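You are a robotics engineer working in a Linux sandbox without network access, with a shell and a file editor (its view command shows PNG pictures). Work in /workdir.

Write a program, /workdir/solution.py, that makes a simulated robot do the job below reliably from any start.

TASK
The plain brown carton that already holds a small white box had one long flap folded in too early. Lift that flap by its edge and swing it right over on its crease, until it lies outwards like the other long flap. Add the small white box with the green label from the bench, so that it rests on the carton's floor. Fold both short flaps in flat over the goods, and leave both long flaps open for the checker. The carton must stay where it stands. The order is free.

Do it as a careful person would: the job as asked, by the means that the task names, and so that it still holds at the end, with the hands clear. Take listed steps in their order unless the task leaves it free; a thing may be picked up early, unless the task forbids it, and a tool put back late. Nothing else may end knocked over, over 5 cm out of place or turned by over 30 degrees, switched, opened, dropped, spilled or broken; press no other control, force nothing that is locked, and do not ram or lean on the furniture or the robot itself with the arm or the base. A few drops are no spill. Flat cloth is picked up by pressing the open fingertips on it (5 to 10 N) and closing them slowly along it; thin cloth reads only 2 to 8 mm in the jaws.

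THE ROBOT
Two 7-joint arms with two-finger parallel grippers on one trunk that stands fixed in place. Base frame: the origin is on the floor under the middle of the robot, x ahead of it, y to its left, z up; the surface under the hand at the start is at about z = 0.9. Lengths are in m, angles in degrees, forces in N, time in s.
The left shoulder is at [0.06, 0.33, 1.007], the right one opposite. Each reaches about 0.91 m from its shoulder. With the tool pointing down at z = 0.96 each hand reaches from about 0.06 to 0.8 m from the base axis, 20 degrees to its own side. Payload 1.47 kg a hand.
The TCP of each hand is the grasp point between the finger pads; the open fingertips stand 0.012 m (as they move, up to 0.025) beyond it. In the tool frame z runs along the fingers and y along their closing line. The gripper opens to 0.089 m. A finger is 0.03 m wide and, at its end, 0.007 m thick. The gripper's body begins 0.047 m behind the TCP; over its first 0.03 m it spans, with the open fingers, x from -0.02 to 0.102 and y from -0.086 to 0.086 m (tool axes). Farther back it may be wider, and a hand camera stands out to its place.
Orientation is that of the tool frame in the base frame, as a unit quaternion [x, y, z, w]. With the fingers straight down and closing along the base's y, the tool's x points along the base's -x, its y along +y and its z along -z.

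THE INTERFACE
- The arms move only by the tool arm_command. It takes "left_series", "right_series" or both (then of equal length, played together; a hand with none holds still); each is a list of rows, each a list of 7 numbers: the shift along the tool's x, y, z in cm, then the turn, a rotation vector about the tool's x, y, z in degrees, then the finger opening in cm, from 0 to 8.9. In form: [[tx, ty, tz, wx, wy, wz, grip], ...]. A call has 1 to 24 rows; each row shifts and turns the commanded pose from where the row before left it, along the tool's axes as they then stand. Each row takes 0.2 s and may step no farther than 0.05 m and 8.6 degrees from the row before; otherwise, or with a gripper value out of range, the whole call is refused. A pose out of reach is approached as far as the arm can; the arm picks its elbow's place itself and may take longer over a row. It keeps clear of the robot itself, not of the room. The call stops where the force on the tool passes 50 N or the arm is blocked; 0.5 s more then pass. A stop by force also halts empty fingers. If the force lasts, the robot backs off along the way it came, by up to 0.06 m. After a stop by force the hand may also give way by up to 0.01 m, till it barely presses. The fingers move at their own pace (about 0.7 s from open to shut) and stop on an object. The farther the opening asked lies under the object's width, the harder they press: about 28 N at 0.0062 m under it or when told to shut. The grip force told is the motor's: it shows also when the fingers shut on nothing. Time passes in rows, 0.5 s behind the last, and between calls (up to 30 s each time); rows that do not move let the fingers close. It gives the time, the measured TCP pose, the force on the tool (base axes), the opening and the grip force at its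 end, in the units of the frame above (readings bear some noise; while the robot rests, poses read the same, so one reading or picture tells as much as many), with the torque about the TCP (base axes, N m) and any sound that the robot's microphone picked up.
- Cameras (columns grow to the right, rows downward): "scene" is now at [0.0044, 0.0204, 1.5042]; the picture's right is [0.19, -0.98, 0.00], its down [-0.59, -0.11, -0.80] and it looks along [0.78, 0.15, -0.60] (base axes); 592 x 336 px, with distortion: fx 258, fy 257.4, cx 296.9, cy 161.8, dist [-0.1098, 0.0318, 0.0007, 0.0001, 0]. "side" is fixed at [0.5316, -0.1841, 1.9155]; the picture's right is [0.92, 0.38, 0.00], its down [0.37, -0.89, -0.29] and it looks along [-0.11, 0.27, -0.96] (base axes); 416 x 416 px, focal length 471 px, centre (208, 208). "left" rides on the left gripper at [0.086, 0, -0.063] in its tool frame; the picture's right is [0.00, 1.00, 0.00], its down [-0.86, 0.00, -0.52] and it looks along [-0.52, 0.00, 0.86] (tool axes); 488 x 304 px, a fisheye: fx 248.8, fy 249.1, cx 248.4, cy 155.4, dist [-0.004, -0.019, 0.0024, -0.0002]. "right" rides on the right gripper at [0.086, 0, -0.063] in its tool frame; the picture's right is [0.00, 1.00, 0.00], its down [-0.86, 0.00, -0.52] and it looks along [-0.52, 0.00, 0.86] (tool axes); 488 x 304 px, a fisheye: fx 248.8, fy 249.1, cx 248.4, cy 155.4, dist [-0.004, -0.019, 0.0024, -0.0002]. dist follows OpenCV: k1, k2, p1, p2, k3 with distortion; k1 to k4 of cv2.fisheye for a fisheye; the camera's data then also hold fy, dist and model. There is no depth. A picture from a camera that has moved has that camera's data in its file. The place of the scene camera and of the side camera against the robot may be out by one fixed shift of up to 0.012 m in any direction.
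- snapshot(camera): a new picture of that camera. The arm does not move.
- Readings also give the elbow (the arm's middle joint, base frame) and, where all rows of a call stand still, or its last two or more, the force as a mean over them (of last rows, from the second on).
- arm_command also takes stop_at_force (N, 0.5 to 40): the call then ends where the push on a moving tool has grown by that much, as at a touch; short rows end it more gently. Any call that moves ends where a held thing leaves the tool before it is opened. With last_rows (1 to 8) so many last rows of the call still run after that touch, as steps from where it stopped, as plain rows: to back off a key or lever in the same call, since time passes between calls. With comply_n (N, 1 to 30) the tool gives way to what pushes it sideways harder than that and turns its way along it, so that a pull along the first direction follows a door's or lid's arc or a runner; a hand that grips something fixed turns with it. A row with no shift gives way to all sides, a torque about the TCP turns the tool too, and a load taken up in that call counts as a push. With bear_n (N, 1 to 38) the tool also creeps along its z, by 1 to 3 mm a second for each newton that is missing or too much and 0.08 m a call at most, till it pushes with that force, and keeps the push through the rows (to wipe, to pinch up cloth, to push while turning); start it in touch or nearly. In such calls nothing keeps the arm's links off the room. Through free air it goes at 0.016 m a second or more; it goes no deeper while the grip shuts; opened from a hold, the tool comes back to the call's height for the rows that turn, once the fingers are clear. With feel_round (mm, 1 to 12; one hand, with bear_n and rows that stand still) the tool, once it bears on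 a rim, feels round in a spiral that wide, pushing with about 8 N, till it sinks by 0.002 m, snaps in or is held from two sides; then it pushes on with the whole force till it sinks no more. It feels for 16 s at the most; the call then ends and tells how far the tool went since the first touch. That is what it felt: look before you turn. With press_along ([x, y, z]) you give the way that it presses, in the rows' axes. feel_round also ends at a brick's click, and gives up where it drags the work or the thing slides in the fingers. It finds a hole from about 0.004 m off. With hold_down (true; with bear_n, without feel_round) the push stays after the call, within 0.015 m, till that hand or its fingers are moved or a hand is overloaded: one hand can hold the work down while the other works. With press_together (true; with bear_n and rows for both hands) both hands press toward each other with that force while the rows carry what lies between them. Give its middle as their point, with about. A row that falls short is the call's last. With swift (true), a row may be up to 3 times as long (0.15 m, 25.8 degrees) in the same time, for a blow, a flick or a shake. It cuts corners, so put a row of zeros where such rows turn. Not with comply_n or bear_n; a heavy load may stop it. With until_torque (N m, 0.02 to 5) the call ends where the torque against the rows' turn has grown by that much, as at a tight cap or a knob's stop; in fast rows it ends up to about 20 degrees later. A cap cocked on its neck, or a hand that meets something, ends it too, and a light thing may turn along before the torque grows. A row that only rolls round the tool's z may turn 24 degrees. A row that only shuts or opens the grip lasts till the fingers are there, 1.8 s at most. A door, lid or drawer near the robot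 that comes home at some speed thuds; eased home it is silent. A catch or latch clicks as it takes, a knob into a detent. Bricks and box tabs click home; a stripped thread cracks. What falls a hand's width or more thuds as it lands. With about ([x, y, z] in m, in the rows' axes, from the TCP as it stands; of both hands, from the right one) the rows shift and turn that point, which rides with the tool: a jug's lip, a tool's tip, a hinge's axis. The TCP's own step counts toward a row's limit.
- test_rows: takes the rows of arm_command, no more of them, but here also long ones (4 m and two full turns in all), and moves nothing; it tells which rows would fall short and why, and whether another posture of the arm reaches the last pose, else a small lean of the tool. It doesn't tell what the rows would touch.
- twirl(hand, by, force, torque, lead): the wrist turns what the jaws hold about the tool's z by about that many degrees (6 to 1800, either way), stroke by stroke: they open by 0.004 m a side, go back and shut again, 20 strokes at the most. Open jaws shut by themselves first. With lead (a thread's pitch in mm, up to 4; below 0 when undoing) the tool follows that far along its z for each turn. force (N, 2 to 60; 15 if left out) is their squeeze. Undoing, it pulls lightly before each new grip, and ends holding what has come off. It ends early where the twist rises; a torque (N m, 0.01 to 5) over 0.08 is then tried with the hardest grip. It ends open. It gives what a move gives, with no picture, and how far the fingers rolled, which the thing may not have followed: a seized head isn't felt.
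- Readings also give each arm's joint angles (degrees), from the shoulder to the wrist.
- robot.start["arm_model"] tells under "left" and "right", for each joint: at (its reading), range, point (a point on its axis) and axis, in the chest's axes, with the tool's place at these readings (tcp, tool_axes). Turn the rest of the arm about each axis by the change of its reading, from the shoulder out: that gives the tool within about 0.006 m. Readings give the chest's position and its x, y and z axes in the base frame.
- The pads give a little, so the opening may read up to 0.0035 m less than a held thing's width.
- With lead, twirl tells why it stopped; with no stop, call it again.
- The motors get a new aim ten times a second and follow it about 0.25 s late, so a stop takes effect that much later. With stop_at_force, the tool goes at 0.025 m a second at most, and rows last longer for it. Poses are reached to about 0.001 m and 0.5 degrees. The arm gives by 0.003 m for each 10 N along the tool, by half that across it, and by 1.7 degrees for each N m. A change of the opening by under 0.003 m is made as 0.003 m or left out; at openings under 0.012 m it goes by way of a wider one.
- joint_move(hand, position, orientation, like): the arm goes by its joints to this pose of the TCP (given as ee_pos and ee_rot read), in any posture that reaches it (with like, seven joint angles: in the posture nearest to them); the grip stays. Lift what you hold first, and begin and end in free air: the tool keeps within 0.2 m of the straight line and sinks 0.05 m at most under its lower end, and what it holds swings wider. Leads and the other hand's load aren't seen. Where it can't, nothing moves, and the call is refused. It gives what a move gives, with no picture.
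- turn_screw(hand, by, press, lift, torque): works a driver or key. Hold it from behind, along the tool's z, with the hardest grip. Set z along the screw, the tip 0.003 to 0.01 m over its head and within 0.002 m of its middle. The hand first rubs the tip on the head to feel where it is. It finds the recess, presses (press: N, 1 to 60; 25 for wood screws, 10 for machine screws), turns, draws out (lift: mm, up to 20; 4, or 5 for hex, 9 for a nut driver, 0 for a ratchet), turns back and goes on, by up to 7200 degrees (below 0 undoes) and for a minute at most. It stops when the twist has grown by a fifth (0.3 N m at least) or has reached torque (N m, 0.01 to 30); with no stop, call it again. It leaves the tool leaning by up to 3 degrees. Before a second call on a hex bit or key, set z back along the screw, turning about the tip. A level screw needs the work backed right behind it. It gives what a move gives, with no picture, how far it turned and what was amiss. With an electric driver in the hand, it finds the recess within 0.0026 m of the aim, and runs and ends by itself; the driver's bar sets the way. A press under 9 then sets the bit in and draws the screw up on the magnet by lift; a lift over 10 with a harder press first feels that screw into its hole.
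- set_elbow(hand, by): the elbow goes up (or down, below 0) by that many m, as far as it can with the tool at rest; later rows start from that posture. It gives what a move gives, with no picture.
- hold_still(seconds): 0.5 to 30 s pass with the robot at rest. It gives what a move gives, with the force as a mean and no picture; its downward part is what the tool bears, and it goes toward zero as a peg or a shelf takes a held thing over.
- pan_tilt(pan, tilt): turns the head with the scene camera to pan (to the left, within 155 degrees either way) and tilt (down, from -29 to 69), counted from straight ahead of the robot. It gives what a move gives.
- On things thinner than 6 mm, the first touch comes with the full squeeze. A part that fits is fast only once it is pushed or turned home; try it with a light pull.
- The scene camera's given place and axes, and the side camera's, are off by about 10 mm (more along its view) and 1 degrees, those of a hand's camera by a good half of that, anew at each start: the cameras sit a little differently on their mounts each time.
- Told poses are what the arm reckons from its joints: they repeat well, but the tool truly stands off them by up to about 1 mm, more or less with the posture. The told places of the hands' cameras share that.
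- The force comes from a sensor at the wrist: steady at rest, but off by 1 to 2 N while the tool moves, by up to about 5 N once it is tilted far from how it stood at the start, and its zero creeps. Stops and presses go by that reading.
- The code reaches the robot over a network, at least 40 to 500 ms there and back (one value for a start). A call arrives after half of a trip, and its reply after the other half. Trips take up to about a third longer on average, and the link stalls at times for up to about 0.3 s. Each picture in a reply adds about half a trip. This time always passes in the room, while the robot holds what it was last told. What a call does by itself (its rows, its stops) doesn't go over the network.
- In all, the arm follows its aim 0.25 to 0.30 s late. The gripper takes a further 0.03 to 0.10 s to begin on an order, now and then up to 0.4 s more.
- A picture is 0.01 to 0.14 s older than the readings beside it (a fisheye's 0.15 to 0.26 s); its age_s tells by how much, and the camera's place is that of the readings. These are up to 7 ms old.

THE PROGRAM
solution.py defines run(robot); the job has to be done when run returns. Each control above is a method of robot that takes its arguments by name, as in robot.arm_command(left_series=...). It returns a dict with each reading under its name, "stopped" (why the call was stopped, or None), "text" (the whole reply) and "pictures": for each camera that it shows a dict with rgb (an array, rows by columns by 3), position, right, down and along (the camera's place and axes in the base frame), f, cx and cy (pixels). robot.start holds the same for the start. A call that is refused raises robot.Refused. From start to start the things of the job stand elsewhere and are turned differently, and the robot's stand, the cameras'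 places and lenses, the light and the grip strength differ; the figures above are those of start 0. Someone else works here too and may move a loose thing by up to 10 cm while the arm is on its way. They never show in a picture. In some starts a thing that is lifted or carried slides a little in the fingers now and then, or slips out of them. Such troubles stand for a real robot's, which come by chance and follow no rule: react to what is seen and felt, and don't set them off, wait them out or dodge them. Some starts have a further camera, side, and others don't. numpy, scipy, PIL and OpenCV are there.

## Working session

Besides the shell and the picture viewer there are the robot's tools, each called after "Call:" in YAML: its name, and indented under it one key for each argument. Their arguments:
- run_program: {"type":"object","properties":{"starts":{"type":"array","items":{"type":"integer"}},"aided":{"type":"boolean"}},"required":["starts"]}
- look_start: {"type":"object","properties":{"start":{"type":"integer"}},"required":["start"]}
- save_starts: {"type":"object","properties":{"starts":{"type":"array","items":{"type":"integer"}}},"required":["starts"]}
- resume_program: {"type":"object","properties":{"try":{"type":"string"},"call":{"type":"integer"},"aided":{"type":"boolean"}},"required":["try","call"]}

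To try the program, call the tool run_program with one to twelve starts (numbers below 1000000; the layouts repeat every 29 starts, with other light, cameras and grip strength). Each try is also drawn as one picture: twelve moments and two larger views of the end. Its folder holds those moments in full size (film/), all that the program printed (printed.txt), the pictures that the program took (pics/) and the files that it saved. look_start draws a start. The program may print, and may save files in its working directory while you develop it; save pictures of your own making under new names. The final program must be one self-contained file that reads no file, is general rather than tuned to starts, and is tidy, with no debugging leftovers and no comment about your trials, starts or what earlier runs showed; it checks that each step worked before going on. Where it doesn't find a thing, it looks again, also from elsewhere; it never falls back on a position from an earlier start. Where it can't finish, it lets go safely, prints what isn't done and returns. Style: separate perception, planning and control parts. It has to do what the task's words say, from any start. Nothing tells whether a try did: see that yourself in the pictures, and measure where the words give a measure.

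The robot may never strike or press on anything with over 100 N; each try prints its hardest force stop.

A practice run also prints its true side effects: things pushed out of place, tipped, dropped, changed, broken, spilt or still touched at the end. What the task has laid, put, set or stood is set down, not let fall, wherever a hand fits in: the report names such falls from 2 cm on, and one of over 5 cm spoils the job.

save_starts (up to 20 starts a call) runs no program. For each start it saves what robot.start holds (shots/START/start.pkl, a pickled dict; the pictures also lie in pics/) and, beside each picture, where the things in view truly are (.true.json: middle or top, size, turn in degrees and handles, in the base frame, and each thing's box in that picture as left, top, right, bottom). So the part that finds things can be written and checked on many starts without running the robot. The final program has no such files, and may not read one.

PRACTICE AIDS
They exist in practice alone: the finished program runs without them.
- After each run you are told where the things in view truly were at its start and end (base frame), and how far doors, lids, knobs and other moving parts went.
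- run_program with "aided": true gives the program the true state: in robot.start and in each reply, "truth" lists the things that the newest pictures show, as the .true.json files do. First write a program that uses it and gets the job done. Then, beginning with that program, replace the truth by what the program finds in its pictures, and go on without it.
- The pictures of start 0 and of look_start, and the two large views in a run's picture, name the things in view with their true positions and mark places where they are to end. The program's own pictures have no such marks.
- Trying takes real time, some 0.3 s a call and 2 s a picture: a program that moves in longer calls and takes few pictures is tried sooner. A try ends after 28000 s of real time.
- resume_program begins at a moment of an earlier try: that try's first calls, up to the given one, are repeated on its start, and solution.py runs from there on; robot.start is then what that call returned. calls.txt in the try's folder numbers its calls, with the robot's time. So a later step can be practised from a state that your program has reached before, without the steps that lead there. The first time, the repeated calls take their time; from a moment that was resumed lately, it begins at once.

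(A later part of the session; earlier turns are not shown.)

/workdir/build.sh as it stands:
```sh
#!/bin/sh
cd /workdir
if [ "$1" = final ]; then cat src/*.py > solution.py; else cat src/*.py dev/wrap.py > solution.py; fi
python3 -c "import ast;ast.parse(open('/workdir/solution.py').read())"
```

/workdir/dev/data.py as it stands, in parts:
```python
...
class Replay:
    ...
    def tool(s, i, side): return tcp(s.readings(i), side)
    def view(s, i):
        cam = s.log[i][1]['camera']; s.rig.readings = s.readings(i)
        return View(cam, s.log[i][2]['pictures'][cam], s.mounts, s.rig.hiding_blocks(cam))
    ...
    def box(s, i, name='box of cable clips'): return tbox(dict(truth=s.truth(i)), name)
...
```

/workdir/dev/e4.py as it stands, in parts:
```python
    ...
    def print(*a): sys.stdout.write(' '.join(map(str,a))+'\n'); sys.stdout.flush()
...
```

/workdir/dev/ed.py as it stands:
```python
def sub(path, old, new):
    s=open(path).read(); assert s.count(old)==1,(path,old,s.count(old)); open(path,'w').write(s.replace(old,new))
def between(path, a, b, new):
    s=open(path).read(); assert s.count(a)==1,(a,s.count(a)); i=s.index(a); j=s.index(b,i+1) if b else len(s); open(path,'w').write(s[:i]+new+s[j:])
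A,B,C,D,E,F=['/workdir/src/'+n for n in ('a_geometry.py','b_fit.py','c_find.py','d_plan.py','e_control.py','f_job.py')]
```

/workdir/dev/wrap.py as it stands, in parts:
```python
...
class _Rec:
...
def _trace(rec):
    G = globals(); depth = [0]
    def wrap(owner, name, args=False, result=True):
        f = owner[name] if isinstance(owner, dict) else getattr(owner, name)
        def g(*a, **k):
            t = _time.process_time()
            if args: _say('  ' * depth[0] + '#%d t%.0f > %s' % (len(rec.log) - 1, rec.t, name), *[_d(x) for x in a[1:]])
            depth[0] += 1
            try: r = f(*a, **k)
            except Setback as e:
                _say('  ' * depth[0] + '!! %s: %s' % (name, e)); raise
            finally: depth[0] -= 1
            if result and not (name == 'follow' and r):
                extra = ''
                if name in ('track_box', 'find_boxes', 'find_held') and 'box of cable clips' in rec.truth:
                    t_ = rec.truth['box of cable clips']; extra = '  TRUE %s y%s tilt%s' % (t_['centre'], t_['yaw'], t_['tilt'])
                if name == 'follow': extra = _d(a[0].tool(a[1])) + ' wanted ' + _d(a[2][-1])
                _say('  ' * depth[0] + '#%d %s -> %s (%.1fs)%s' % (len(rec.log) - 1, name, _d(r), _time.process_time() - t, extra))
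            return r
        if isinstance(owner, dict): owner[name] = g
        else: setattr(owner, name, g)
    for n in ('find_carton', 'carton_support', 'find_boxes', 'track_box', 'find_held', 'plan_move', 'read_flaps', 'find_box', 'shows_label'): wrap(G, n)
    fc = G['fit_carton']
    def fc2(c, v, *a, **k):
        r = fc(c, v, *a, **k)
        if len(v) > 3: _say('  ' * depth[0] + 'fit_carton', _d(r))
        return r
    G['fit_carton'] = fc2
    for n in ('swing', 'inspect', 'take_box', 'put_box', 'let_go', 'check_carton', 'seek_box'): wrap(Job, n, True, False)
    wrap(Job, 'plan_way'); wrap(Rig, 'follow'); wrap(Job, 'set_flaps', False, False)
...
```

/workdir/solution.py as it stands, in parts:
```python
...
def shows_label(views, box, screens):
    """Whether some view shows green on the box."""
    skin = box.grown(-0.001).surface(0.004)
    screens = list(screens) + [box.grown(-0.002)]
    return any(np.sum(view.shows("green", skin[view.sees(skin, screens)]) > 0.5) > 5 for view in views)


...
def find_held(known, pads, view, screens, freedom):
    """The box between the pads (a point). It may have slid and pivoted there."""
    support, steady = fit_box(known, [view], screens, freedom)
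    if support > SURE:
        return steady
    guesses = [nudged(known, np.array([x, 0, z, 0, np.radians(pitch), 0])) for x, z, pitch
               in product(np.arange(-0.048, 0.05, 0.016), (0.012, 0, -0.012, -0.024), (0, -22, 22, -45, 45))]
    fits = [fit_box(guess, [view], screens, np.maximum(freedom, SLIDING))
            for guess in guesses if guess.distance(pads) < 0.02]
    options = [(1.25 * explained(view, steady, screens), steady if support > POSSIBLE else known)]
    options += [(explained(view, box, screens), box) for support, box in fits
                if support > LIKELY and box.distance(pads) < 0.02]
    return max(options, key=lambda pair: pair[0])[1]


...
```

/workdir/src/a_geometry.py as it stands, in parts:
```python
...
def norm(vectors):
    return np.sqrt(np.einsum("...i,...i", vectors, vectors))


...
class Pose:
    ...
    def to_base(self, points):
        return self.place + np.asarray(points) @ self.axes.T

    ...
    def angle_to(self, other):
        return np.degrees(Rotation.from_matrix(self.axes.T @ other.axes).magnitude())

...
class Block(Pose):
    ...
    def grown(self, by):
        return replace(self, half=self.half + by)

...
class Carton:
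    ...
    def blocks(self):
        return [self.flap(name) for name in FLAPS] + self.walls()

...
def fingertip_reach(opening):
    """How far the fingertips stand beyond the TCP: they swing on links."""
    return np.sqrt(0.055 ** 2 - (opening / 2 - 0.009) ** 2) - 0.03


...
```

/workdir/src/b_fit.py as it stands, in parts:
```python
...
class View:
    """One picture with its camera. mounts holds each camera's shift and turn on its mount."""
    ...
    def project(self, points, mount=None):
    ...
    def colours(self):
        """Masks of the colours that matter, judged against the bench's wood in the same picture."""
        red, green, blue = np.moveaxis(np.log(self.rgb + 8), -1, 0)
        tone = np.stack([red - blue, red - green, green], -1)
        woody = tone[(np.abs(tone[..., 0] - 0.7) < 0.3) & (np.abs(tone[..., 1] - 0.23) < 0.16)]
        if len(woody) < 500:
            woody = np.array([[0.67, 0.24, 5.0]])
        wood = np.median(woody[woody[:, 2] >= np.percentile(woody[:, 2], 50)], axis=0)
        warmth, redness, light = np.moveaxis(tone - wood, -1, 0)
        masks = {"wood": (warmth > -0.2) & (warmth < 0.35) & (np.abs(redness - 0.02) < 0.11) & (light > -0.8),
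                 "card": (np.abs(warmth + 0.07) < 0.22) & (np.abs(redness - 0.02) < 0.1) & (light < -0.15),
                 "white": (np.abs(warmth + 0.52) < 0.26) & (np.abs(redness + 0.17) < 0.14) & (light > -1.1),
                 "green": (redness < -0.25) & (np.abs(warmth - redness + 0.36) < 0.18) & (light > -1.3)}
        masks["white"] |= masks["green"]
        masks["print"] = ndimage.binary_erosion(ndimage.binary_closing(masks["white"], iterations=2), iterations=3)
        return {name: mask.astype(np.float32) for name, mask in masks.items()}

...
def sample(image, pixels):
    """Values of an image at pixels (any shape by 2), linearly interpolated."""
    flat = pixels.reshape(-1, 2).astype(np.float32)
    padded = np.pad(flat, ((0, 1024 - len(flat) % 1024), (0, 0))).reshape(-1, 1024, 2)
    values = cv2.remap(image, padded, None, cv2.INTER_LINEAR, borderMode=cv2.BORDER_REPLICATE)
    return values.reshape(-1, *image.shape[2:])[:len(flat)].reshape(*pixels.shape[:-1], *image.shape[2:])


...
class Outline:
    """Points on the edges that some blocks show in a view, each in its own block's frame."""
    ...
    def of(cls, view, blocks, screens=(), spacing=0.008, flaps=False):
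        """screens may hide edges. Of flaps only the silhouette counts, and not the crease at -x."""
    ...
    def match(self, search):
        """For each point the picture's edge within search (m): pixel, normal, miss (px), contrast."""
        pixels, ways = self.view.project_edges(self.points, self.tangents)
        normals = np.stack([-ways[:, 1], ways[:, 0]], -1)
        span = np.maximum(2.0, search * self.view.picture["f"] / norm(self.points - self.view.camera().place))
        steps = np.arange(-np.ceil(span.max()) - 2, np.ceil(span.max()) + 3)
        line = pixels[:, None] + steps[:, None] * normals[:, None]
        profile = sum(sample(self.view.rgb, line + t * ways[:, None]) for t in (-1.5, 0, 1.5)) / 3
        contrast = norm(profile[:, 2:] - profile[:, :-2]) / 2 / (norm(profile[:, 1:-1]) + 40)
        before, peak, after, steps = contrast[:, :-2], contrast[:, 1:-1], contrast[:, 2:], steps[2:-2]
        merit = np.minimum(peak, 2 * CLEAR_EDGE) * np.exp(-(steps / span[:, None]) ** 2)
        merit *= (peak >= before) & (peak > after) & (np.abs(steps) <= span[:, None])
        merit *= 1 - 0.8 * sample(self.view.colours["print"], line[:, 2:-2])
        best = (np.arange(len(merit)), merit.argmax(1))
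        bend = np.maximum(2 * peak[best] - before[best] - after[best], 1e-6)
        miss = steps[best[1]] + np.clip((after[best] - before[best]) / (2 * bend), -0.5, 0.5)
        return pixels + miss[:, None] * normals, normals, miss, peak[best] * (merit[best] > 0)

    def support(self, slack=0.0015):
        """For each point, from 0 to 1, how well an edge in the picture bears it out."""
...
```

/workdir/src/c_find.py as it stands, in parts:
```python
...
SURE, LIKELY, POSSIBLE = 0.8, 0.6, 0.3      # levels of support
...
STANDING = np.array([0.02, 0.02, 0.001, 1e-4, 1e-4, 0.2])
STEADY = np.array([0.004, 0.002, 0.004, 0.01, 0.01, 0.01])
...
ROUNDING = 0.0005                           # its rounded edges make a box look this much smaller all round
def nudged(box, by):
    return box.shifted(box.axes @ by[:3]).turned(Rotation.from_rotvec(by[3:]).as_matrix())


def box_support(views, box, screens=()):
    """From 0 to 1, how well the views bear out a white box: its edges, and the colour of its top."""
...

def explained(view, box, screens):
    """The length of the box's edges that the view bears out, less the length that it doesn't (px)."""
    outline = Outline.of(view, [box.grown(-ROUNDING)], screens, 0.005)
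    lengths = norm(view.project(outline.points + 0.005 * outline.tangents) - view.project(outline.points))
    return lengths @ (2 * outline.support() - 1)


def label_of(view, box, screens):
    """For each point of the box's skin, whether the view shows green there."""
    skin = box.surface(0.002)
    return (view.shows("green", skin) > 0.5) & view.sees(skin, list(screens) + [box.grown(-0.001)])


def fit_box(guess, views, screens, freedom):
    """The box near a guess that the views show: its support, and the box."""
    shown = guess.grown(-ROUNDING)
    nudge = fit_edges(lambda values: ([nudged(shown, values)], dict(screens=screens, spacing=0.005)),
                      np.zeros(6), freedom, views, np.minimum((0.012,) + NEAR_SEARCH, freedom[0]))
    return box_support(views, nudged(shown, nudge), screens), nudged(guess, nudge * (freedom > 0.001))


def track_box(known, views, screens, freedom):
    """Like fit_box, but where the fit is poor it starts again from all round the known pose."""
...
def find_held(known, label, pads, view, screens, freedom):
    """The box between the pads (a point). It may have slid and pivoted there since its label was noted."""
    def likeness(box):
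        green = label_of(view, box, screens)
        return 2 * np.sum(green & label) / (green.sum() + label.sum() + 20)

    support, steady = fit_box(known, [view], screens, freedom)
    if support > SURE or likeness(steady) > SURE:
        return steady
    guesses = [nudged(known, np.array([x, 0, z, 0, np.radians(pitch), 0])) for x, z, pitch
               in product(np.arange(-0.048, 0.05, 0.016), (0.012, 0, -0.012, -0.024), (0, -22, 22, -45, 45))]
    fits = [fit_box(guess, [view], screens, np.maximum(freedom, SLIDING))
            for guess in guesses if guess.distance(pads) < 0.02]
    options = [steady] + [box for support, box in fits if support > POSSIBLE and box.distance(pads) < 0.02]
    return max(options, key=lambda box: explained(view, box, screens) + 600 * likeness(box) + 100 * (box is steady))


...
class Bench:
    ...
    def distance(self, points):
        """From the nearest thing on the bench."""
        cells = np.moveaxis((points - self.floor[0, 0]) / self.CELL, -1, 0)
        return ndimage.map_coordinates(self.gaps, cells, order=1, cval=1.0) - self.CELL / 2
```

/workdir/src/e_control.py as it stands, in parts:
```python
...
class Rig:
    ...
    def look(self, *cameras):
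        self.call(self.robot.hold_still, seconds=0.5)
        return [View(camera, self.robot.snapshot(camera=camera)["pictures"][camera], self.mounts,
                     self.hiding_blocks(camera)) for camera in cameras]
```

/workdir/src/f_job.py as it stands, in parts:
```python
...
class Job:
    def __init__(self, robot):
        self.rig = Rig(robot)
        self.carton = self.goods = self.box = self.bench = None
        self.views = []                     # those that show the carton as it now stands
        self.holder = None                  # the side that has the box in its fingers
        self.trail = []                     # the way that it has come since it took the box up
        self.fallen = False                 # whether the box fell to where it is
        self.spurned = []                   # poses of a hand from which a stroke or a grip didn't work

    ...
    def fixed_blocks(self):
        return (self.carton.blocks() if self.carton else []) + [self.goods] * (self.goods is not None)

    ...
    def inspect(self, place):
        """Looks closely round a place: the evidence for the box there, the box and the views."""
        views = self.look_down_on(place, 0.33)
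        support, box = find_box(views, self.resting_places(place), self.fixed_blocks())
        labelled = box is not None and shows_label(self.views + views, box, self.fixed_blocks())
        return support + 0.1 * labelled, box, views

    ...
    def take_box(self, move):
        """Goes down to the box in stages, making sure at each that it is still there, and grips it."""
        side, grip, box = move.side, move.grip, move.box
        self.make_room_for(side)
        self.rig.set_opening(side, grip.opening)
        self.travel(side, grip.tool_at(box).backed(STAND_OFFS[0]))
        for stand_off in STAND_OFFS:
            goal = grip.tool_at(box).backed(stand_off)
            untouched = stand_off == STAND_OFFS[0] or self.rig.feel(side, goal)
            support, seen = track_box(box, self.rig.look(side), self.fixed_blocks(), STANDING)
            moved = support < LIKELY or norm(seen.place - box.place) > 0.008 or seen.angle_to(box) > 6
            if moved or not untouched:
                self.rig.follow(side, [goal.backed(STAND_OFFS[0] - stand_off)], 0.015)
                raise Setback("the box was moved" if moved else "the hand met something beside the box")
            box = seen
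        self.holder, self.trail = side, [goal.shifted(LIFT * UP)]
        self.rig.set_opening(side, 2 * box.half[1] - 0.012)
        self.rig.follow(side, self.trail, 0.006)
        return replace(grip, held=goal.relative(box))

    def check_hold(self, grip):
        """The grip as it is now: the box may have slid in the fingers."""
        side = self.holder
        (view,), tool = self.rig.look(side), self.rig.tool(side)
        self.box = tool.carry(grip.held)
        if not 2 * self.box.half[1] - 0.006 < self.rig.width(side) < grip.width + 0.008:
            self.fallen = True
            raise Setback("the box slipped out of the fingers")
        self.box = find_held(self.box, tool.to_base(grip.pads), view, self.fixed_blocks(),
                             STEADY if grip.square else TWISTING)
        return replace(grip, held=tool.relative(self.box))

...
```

View /workdir/v/a.png

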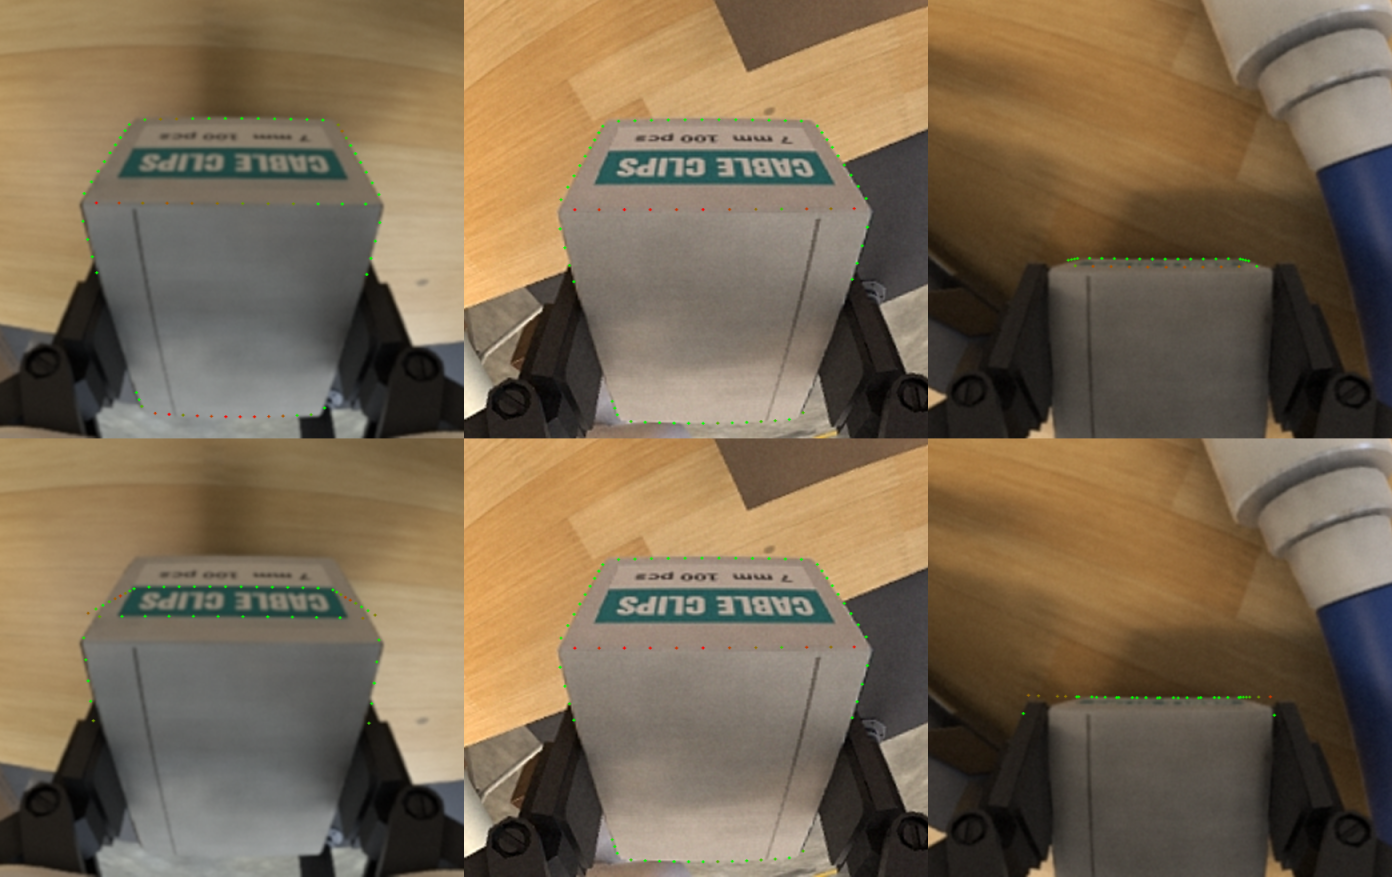

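```bash
cd /workdir; python3 - <<'E'
exec(open('/workdir/dev/ed.py').read())
sub(B,'''        return {name: mask.astype''','''        band = ndimage.binary_opening(ndimage.binary_closing(masks["green"], iterations=4), iterations=4)
        masks["band"] = ndimage.binary_dilation(band, iterations=4)
        return {name: mask.astype''')
sub(B,'''        merit *= 1 - 0.8 * sample(self.view.colours["print"], line[:, 2:-2])
''','''        for colour, doubt in (("print", 0.8), ("band", 1.0)):
            merit *= 1 - doubt * sample(self.view.colours[colour], line[:, 2:-2])
''')
between(C,'def explained','def label_of','''def explained(view, box, screens):
    """The length of the box's edges that the view bears out, less the length that it doesn't (px)."""
    outline = Outline.of(view, [box.grown(-ROUNDING)], screens, 0.0015)
    _, once = np.unique(view.project(outline.points) // 6, axis=0, return_index=True)
    return 5 * np.sum(2 * outline.support()[once] - 1)


''')
sub(C,'''    if support > SURE or likeness(steady) > SURE:''','''    if support > SURE:''')
E
cat > dev/t34.py <<'E'
from data import *
H=pickle.load(open('/workdir/dev/held2.pkl','rb')); mode=sys.argv[1]; rng=np.random.default_rng(0)
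V=lambda h:View(h['name'],h['pic'],h['mounts'],h['blocks'])
part=int(sys.argv[2]); errs=[]; low=0
for h in H[part::2] if mode=='same' else H[part::4]:
    v=V(h); b=h['box']; tool=h['tool']; scr=h['carton'].blocks(); r=h['ref']
    if abs(b.axes[:,1]@tool.axes[:,1])<0.95 or b.distance(tool.place)>0.01: continue
    pads=tool.to_base((0,0,fingertip_reach(0.065)-0.01))
    if mode=='same':
        known=b; s,st=fit_box(b,[v],scr,STEADY)
        if s>SURE: continue
        low+=1
    else:
        for _ in range(50):
            big=rng.random()<0.4
            n=np.array([rng.uniform(-1,1)*(0.04 if big else 0.012),0,rng.uniform(-0.003,0.015),0,np.radians(rng.uniform(-1,1)*(40 if big else 12)),0])
            known=nudged(b,n)
            if known.distance(pads)<0.0: break
    label=label_of(V(r),fit_box(r['box'],[V(r)],scr,STANDING)[1],scr)
    r=find_held(known,label,pads,v,scr,STEADY); e=(norm(r.place-b.place),r.angle_to(b)); errs.append(e)
    lk=lambda x:(lambda g:2*np.sum(g&label)/(g.sum()+label.sum()+20))(label_of(v,x,scr)); t=fit_box(b,[v],scr,STEADY)[1]
    if e[0]>0.005 or e[1]>4: print(h['run'],h['i'],'err %.4f %.1f'%e,'prior %.4f %.1f'%(norm(known.place-b.place),known.angle_to(b)),'expl %.0f %.0f'%(explained(v,t,scr),explained(v,r,scr)),'like %.2f %.2f'%(lk(t),lk(r)),'sup %.2f'%box_support([v],r.grown(-ROUNDING),scr))
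print(mode,len(errs),'of',len(H)//2,np.percentile(errs,[50,90,100],axis=0).round(4).tolist())
E
cat > dev/both.sh <<'E'
(timeout 250 python3 -u dev/t34.py same 0; timeout 320 python3 -u dev/t34.py slid 0) > /tmp/o0 2>&1 & (timeout 250 python3 -u dev/t34.py same 1; timeout 320 python3 -u dev/t34.py slid 1) > /tmp/o1 2>&1; wait; cat /tmp/o0 /tmp/o1
E
sh dev/both.sh
```

```text
same 11 of 100 [[0.0021, 0.2431], [0.003, 0.3977], [0.0033, 1.3194]]
010_start10 99 err 0.0065 13.1 prior 0.0127 5.5 expl 540 328 like 0.51 0.26 sup 0.79
slid 50 of 100 [[0.0022, 0.6475], [0.0032, 1.2403], [0.0065, 13.0676]]
same 7 of 100 [[0.0026, 0.2475], [0.0034, 0.4873], [0.004, 0.5327]]
013_start49 70 err 0.0218 99.3 prior 0.0081 38.1 expl 513 450 like 0.18 0.00 sup 0.72
slid 49 of 100 [[0.0023, 0.6447], [0.0032, 1.4734], [0.0218, 99.307]]
```

```bash
cd /workdir; python3 - <<'E'
exec(open('/workdir/dev/ed.py').read())
sub(F,'''        labelled = box is not None and shows_label(self.views + views, box, self.fixed_blocks())
''','''        labelled = box is not None and any(label_of(view, box, self.fixed_blocks()).sum() > 20
                                           for view in self.views + views)
''')
sub(F,'''            support, seen = track_box(box, self.rig.look(side), self.fixed_blocks(), STANDING)
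''','''            views = self.rig.look(side)
            support, seen = track_box(box, views, self.fixed_blocks(), STANDING)
''')
sub(F,'''        self.holder, self.trail = side, [goal''','''        self.label = label_of(views[0], box, self.fixed_blocks())
        self.holder, self.trail = side, [goal''')
sub(F,'''find_held(self.box, tool.to_base''','''find_held(self.box, self.label, tool.to_base''')
sub(F,'''        self.trail = []                     #''','''        self.label = None                   # where on the box its camera saw green
        self.trail = []                     #''')
sub('/workdir/dev/wrap.py',", 'shows_label')",")")
E
./build.sh
```

```text
(no output)
```

Call:
run_program:
  starts: [47,53,54,55,56,57]
  aided: true

```text
start 47: the program ran to its end; ended at 516 s after 287 calls; force stops 0; side effects: none; picture: runs/014_start47/film.png
truly, at the start (base frame, m): order box long back flap middle [0.576, -0.18, 1.023], turned to 21.6 degrees (shut 0.0, open 190.0); box of cable clips middle [0.407, 0.038, 0.925], turned 3.0 degrees; order box inside top [0.53, -0.18, 0.904], turned -90.0 degrees; order box short left flap middle [0.53, -0.039, 1.036], turned to 125.0 degrees (shut 0.0, open 190.0); order box short right flap middle [0.53, -0.321, 1.036], turned to 125.0 degrees (shut 0.0, open 190.0); order box long front flap middle [0.407, -0.18, 1.007], turned to 180.5 degrees (shut 0.0, open 190.0); box of wood screws middle [0.53, -0.24, 0.934], turned -90.0 degrees; order box middle [0.53, -0.18, 0.953], turned -90.0 degrees
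truly, at the end (base frame, m): order box long back flap middle [0.653, -0.18, 1.009], turned to 178.7 degrees (shut 0.0, open 190.0); box of cable clips middle [0.527, -0.127, 0.929], turned 60.0 degrees; order box inside top [0.53, -0.18, 0.904], turned -90.0 degrees; order box short left flap middle [0.53, -0.102, 1.004], turned to 1.0 degrees (shut 0.0, open 190.0); order box short right flap middle [0.53, -0.258, 1.005], turned to 2.5 degrees (shut 0.0, open 190.0); order box long front flap middle [0.407, -0.18, 1.007], turned to 181.0 degrees (shut 0.0, open 190.0); staple gun lever middle [0.548, 0.356, 1.032], turned to -0.0 degrees (shut 0.0, open 22.0); staple gun middle [0.545, 0.336, 0.961], turned -99.0 degrees; box of wood screws middle [0.53, -0.24, 0.934], turned -90.0 degrees; order box middle [0.53, -0.18, 0.953], turned -90.0 degrees; staple gun magazine slider middle [0.529, 0.234, 0.916], slid to 0.0 (shut 0.0, open 0.09); cable reel first socket flap middle [0.605, 0.603, 1.096], turned to 0.0 degrees (shut 0.0, open 95.0); stretch film dispenser middle [0.669, 0.163, 0.936], turned -52.0 degrees
truly, parts that move: order box long back flap turns from 0 (shut) to 190 (open) degrees: 21.6 at the start, 21.6 to 178.7 on the way, 178.7 at the end; order box short left flap turns from 0 (shut) to 190 (open) degrees: 125 at the start, 1 to 125.1 on the way, 1 at the end; order box short right flap turns from 0 (shut) to 190 (open) degrees: 125 at the start, 2.5 to 125.1 on the way, 2.5 at the end; order box long front flap turns from 0 (shut) to 190 (open) degrees: 180.5 at the start, 180.5 to 181 on the way, 181 at the end; staple gun lever turns from 0 (shut) to 22 (open) degrees: -0 at the start, -0 to -0 on the way, -0 at the end; staple gun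 magazine slider slides from 0 (shut) to 90 (open) mm: 0 at the start, 0 to 0 on the way, 0 at the end; cable reel first socket flap turns from 0 (shut) to 95 (open) degrees: 0 at the start, 0 to 0 on the way, 0 at the end; tape gun tape roll turns from 0 (shut) to 360 (open) degrees: 0.1 at the start, 0.1 to 0.1 on the way, 0.1 at the end
Trying again: the box slipped out of the fingers.
Trying again: the box slipped out of the fingers.
Trying again: the box was moved.
Done.

start 53: the program ran to its end; ended at 299 s after 141 calls; force stops 0; side effects: none; picture: runs/014_start53/film.png
truly, at the start (base frame, m): order box long back flap middle [0.576, -0.13, 1.023], turned to 21.6 degrees (shut 0.0, open 190.0); box of cable clips middle [0.303, 0.129, 0.925], turned 119.0 degrees; order box inside top [0.53, -0.13, 0.904], turned -90.0 degrees; order box short left flap middle [0.53, 0.011, 1.036], turned to 125.0 degrees (shut 0.0, open 190.0); order box short right flap middle [0.53, -0.271, 1.036], turned to 125.0 degrees (shut 0.0, open 190.0); order box long front flap middle [0.407, -0.13, 1.007], turned to 180.5 degrees (shut 0.0, open 190.0); order box middle [0.53, -0.13, 0.953], turned -90.0 degrees; staple gun magazine slider middle [0.529, 0.284, 0.916], slid to 0.0 (shut 0.0, open 0.09); stretch film dispenser middle [0.669, 0.213, 0.936], turned -52.0 degrees; staple gun lever middle [0.548, 0.406, 1.032], turned to -0.0 degrees (shut 0.0, open 22.0); box of wood screws middle [0.53, -0.19, 0.934], turned -90.0 degrees; staple gun middle [0.545, 0.386, 0.961], turned -99.0 degrees
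truly, at the end (base frame, m): order box long back flap middle [0.653, -0.13, 1.007], turned to 181.0 degrees (shut 0.0, open 190.0); box of cable clips middle [0.532, -0.079, 0.929], turned 53.0 degrees; order box short left flap middle [0.53, -0.052, 1.004], turned to 0.8 degrees (shut 0.0, open 190.0); order box short right flap middle [0.53, -0.208, 1.004], turned to 1.4 degrees (shut 0.0, open 190.0); order box long front flap middle [0.407, -0.13, 1.007], turned to 181.1 degrees (shut 0.0, open 190.0); staple gun lever middle [0.548, 0.406, 1.032], turned to -0.0 degrees (shut 0.0, open 22.0); box of wood screws middle [0.53, -0.19, 0.934], turned -90.0 degrees; staple gun middle [0.545, 0.386, 0.961], turned -99.0 degrees; staple gun magazine slider middle [0.529, 0.284, 0.916], slid to 0.0 (shut 0.0, open 0.09); order box middle [0.53, -0.13, 0.953], turned -90.0 degrees; stretch film dispenser middle [0.669, 0.213, 0.936], turned -52.0 degrees; tape gun middle [0.638, -0.436, 0.933], turned -112.0 degrees
truly, parts that move: order box long back flap turns from 0 (shut) to 190 (open) degrees: 21.6 at the start, 21.6 to 181 on the way, 181 at the end; order box short left flap turns from 0 (shut) to 190 (open) degrees: 125 at the start, 0.8 to 125.1 on the way, 0.8 at the end; order box short right flap turns from 0 (shut) to 190 (open) degrees: 125 at the start, 1.4 to 125.2 on the way, 1.4 at the end; order box long front flap turns from 0 (shut) to 190 (open) degrees: 180.5 at the start, 180.5 to 181.1 on the way, 181.1 at the end; staple gun magazine slider slides from 0 (shut) to 90 (open) mm: 0 at the start, 0 to 0 on the way, 0 at the end; staple gun lever turns from 0 (shut) to 22 (open) degrees: -0 at the start, -0 to -0 on the way, -0 at the end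; tape gun tape roll turns from 0 (shut) to 360 (open) degrees: 0.1 at the start, 0.1 to 0.1 on the way, 0.1 at the end; stretch film dispenser film roll turns from 0 (shut) to 360 (open) degrees: -0 at the start, -0 to -0 on the way, -0 at the end
Done.

start 54: the program ran to its end; ended at 294 s after 148 calls; force stops 0; side effects: none; picture: runs/014_start54/film.png
truly, at the start (base frame, m): order box long back flap middle [0.626, -0.08, 1.023], turned to 21.6 degrees (shut 0.0, open 190.0); box of cable clips middle [0.413, 0.364, 0.925], turned -97.0 degrees; order box short left flap middle [0.58, 0.061, 1.036], turned to 125.0 degrees (shut 0.0, open 190.0); order box short right flap middle [0.58, -0.221, 1.036], turned to 125.0 degrees (shut 0.0, open 190.0); order box long front flap middle [0.457, -0.08, 1.007], turned to 180.5 degrees (shut 0.0, open 190.0); box of wood screws middle [0.58, -0.14, 0.934], turned -90.0 degrees; order box middle [0.58, -0.08, 0.953], turned -90.0 degrees
truly, at the end (base frame, m): order box long back flap middle [0.703, -0.08, 1.007], turned to 181.1 degrees (shut 0.0, open 190.0); box of cable clips middle [0.575, -0.026, 0.929], turned 128.0 degrees; order box short left flap middle [0.58, -0.002, 1.004], turned to 1.3 degrees (shut 0.0, open 190.0); order box short right flap middle [0.58, -0.158, 1.004], turned to 1.0 degrees (shut 0.0, open 190.0); order box long front flap middle [0.457, -0.08, 1.007], turned to 181.0 degrees (shut 0.0, open 190.0); staple gun lever middle [0.598, 0.456, 1.032], turned to -0.0 degrees (shut 0.0, open 22.0); staple gun magazine slider middle [0.579, 0.334, 0.916], slid to 0.0 (shut 0.0, open 0.09); box of wood screws middle [0.58, -0.14, 0.934], turned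 -90.0 degrees; staple gun middle [0.595, 0.436, 0.961], turned -99.0 degrees; order box middle [0.58, -0.08, 0.953], turned -90.0 degrees
truly, parts that move: order box long back flap turns from 0 (shut) to 190 (open) degrees: 21.6 at the start, 21.6 to 181.1 on the way, 181.1 at the end; order box short left flap turns from 0 (shut) to 190 (open) degrees: 125 at the start, 1.3 to 125.1 on the way, 1.3 at the end; order box short right flap turns from 0 (shut) to 190 (open) degrees: 125 at the start, 1 to 125.2 on the way, 1 at the end; order box long front flap turns from 0 (shut) to 190 (open) degrees: 180.5 at the start, 180.5 to 181 on the way, 181 at the end; staple gun lever turns from 0 (shut) to 22 (open) degrees: -0 at the start, -0 to -0 on the way, -0 at the end; staple gun magazine slider slides from 0 (shut) to 90 (open) mm: 0 at the start, 0 to 0 on the way, 0 at the end; tape gun tape roll turns from 0 (shut) to 360 (open) degrees: 0.1 at the start, 0.1 to 0.1 on the way, 0.1 at the end; tape gun pressure roller turns from 0 (shut) to 360 (open) degrees: -0 at the start, -0 to -0 on the way, -0 at the end
Done.

start 55: the program ran to its end; ended at 556 s after 324 calls; force stops 0; side effects: none; picture: runs/014_start55/film.png
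truly, at the start (base frame, m): order box long back flap middle [0.576, -0.13, 1.023], turned to 21.6 degrees (shut 0.0, open 190.0); box of cable clips middle [0.378, 0.435, 0.925], turned -128.0 degrees; order box inside top [0.53, -0.13, 0.904], turned -90.0 degrees; order box short left flap middle [0.53, 0.011, 1.036], turned to 125.0 degrees (shut 0.0, open 190.0); order box short right flap middle [0.53, -0.271, 1.036], turned to 125.0 degrees (shut 0.0, open 190.0); order box long front flap middle [0.407, -0.13, 1.007], turned to 180.5 degrees (shut 0.0, open 190.0); box of wood screws middle [0.53, -0.19, 0.934], turned -90.0 degrees; order box middle [0.53, -0.13, 0.953], turned -90.0 degrees
truly, at the end (base frame, m): order box long back flap middle [0.653, -0.13, 1.007], turned to 180.6 degrees (shut 0.0, open 190.0); box of cable clips middle [0.529, -0.078, 0.929], turned 61.0 degrees; order box short left flap middle [0.53, -0.052, 1.004], turned to 2.1 degrees (shut 0.0, open 190.0); order box short right flap middle [0.53, -0.208, 1.005], turned to 2.2 degrees (shut 0.0, open 190.0); order box long front flap middle [0.407, -0.13, 1.007], turned to 181.0 degrees (shut 0.0, open 190.0); staple gun lever middle [0.548, 0.406, 1.032], turned to -0.0 degrees (shut 0.0, open 22.0); box of wood screws middle [0.53, -0.19, 0.934], turned -90.0 degrees; staple gun middle [0.545, 0.386, 0.961], turned -99.0 degrees; staple gun magazine slider middle [0.529, 0.284, 0.916], slid to 0.0 (shut 0.0, open 0.09); order box middle [0.53, -0.13, 0.953], turned -90.0 degrees; stretch film dispenser middle [0.669, 0.213, 0.936], turned -52.0 degrees; tape gun middle [0.638, -0.436, 0.933], turned -112.0 degrees
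truly, parts that move: order box long back flap turns from 0 (shut) to 190 (open) degrees: 21.6 at the start, 21.6 to 180.6 on the way, 180.6 at the end; order box short left flap turns from 0 (shut) to 190 (open) degrees: 125 at the start, 2.1 to 125.1 on the way, 2.1 at the end; order box short right flap turns from 0 (shut) to 190 (open) degrees: 125 at the start, 2.2 to 125.1 on the way, 2.2 at the end; order box long front flap turns from 0 (shut) to 190 (open) degrees: 180.5 at the start, 180.5 to 181 on the way, 181 at the end; staple gun lever turns from 0 (shut) to 22 (open) degrees: -0 at the start, -0 to -0 on the way, -0 at the end; staple gun magazine slider slides from 0 (shut) to 90 (open) mm: 0 at the start, 0 to 0 on the way, 0 at the end; tape gun tape roll turns from 0 (shut) to 360 (open) degrees: 0.1 at the start, 0.1 to 0.1 on the way, 0.1 at the end; tape gun pressure roller turns from 0 (shut) to 360 (open) degrees: -0 at the start, -0 to -0 on the way, -0 at the end
Trying again: the box slipped out of the fingers.
Trying again: the box was moved.
Trying again: the box slipped out of the fingers.
Trying again: the box slipped out of the fingers.
Done.

start 56: the program ran to its end; ended at 271 s after 143 calls; force stops 0; side effects: none; picture: runs/014_start56/film.png
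truly, at the start (base frame, m): order box long back flap middle [0.626, -0.13, 1.023], turned to 21.6 degrees (shut 0.0, open 190.0); box of cable clips middle [0.517, 0.213, 0.925], turned -28.0 degrees; order box inside top [0.58, -0.13, 0.904], turned -90.0 degrees; order box short left flap middle [0.58, 0.011, 1.036], turned to 125.0 degrees (shut 0.0, open 190.0); order box short right flap middle [0.58, -0.271, 1.036], turned to 125.0 degrees (shut 0.0, open 190.0); order box long front flap middle [0.457, -0.13, 1.007], turned to 180.5 degrees (shut 0.0, open 190.0); box of wood screws middle [0.58, -0.19, 0.934], turned -90.0 degrees; order box middle [0.58, -0.13, 0.953], turned -90.0 degrees
truly, at the end (base frame, m): order box long back flap middle [0.703, -0.13, 1.007], turned to 181.1 degrees (shut 0.0, open 190.0); box of cable clips middle [0.58, -0.077, 0.929], turned -52.0 degrees; order box inside top [0.58, -0.13, 0.904], turned -90.0 degrees; order box short left flap middle [0.58, -0.052, 1.004], turned to 1.0 degrees (shut 0.0, open 190.0); order box short right flap middle [0.58, -0.208, 1.004], turned to 1.1 degrees (shut 0.0, open 190.0); order box long front flap middle [0.457, -0.13, 1.007], turned to 181.0 degrees (shut 0.0, open 190.0); staple gun lever middle [0.598, 0.406, 1.032], turned to -0.0 degrees (shut 0.0, open 22.0); box of wood screws middle [0.58, -0.19, 0.934], turned -90.0 degrees; staple gun magazine slider middle [0.579, 0.284, 0.916], slid to 0.0 (shut 0.0, open 0.09); staple gun middle [0.595, 0.386, 0.961], turned -99.0 degrees; order box middle [0.58, -0.13, 0.953], turned -90.0 degrees
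truly, parts that move: order box long back flap turns from 0 (shut) to 190 (open) degrees: 21.6 at the start, 21.6 to 181.1 on the way, 181.1 at the end; order box short left flap turns from 0 (shut) to 190 (open) degrees: 125 at the start, 1 to 125.1 on the way, 1 at the end; order box short right flap turns from 0 (shut) to 190 (open) degrees: 125 at the start, 1.1 to 125.1 on the way, 1.1 at the end; order box long front flap turns from 0 (shut) to 190 (open) degrees: 180.5 at the start, 180.5 to 181 on the way, 181 at the end; staple gun lever turns from 0 (shut) to 22 (open) degrees: -0 at the start, -0 to -0 on the way, -0 at the end; staple gun magazine slider slides from 0 (shut) to 90 (open) mm: 0 at the start, 0 to 0 on the way, 0 at the end; tape gun tape roll turns from 0 (shut) to 360 (open) degrees: 0.1 at the start, 0.1 to 0.1 on the way, 0.1 at the end; cable reel first socket flap turns from 0 (shut) to 95 (open) degrees: 0 at the start, 0 to 0 on the way, 0 at the end
Done.

start 57: the program ran to its end; ended at 455 s after 261 calls; force stops 0; side effects: none; picture: runs/014_start57/film.png
truly, at the start (base frame, m): order box long back flap middle [0.626, -0.18, 1.023], turned to 21.6 degrees (shut 0.0, open 190.0); box of cable clips middle [0.477, 0.298, 0.925], turned -174.0 degrees; order box inside top [0.58, -0.18, 0.904], turned -90.0 degrees; order box short left flap middle [0.58, -0.039, 1.036], turned to 125.0 degrees (shut 0.0, open 190.0); order box short right flap middle [0.58, -0.321, 1.036], turned to 125.0 degrees (shut 0.0, open 190.0); order box long front flap middle [0.457, -0.18, 1.007], turned to 180.5 degrees (shut 0.0, open 190.0); stretch film dispenser middle [0.719, 0.163, 0.936], turned -52.0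 degrees; staple gun magazine slider middle [0.579, 0.234, 0.916], slid to 0.0 (shut 0.0, open 0.09); order box middle [0.58, -0.18, 0.953], turned -90.0 degrees; staple gun lever middle [0.598, 0.356, 1.032], turned to -0.0 degrees (shut 0.0, open 22.0); box of wood screws middle [0.58, -0.24, 0.934], turned -90.0 degrees; staple gun middle [0.595, 0.336, 0.961], turned -99.0 degrees; stretch film dispenser film roll middle [0.779, 0.21, 0.936], turned to -0.0 degrees (shut 0.0, open 360.0)
truly, at the end (base frame, m): order box long back flap middle [0.703, -0.18, 1.008], turned to 180.0 degrees (shut 0.0, open 190.0); box of cable clips middle [0.579, -0.127, 0.929], turned 61.0 degrees; order box inside top [0.58, -0.18, 0.904], turned -90.0 degrees; order box short left flap middle [0.58, -0.102, 1.005], turned to 2.3 degrees (shut 0.0, open 190.0); order box short right flap middle [0.58, -0.258, 1.004], turned to 1.8 degrees (shut 0.0, open 190.0); order box long front flap middle [0.457, -0.18, 1.007], turned to 180.9 degrees (shut 0.0, open 190.0); staple gun lever middle [0.598, 0.356, 1.032], turned to -0.0 degrees (shut 0.0, open 22.0); box of wood screws middle [0.58, -0.24, 0.934], turned -90.0 degrees; staple gun middle [0.595, 0.336, 0.961], turned -99.0 degrees; order box middle [0.58, -0.18, 0.953], turned -90.0 degrees; staple gun magazine slider middle [0.579, 0.234, 0.916], slid to 0.0 (shut 0.0, open 0.09)
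truly, parts that move: order box long back flap turns from 0 (shut) to 190 (open) degrees: 21.6 at the start, 21.6 to 180 on the way, 180 at the end; order box short left flap turns from 0 (shut) to 190 (open) degrees: 125 at the start, 2.3 to 125.1 on the way, 2.3 at the end; order box short right flap turns from 0 (shut) to 190 (open) degrees: 125 at the start, 1.8 to 125.1 on the way, 1.8 at the end; order box long front flap turns from 0 (shut) to 190 (open) degrees: 180.5 at the start, 180.5 to 180.9 on the way, 180.9 at the end; staple gun magazine slider slides from 0 (shut) to 90 (open) mm: 0 at the start, 0 to 0 on the way, 0 at the end; staple gun lever turns from 0 (shut) to 22 (open) degrees: -0 at the start, -0 to -0 on the way, -0 at the end; stretch film dispenser film roll turns from 0 (shut) to 360 (open) degrees: -0 at the start, -0 to -0 on the way, -0 at the end; cable reel first socket flap turns from 0 (shut) to 95 (open) degrees: 0 at the start, 0 to 0 on the way, 0 at the end
Trying again: there is no way for the box as it is held.
Done.
```

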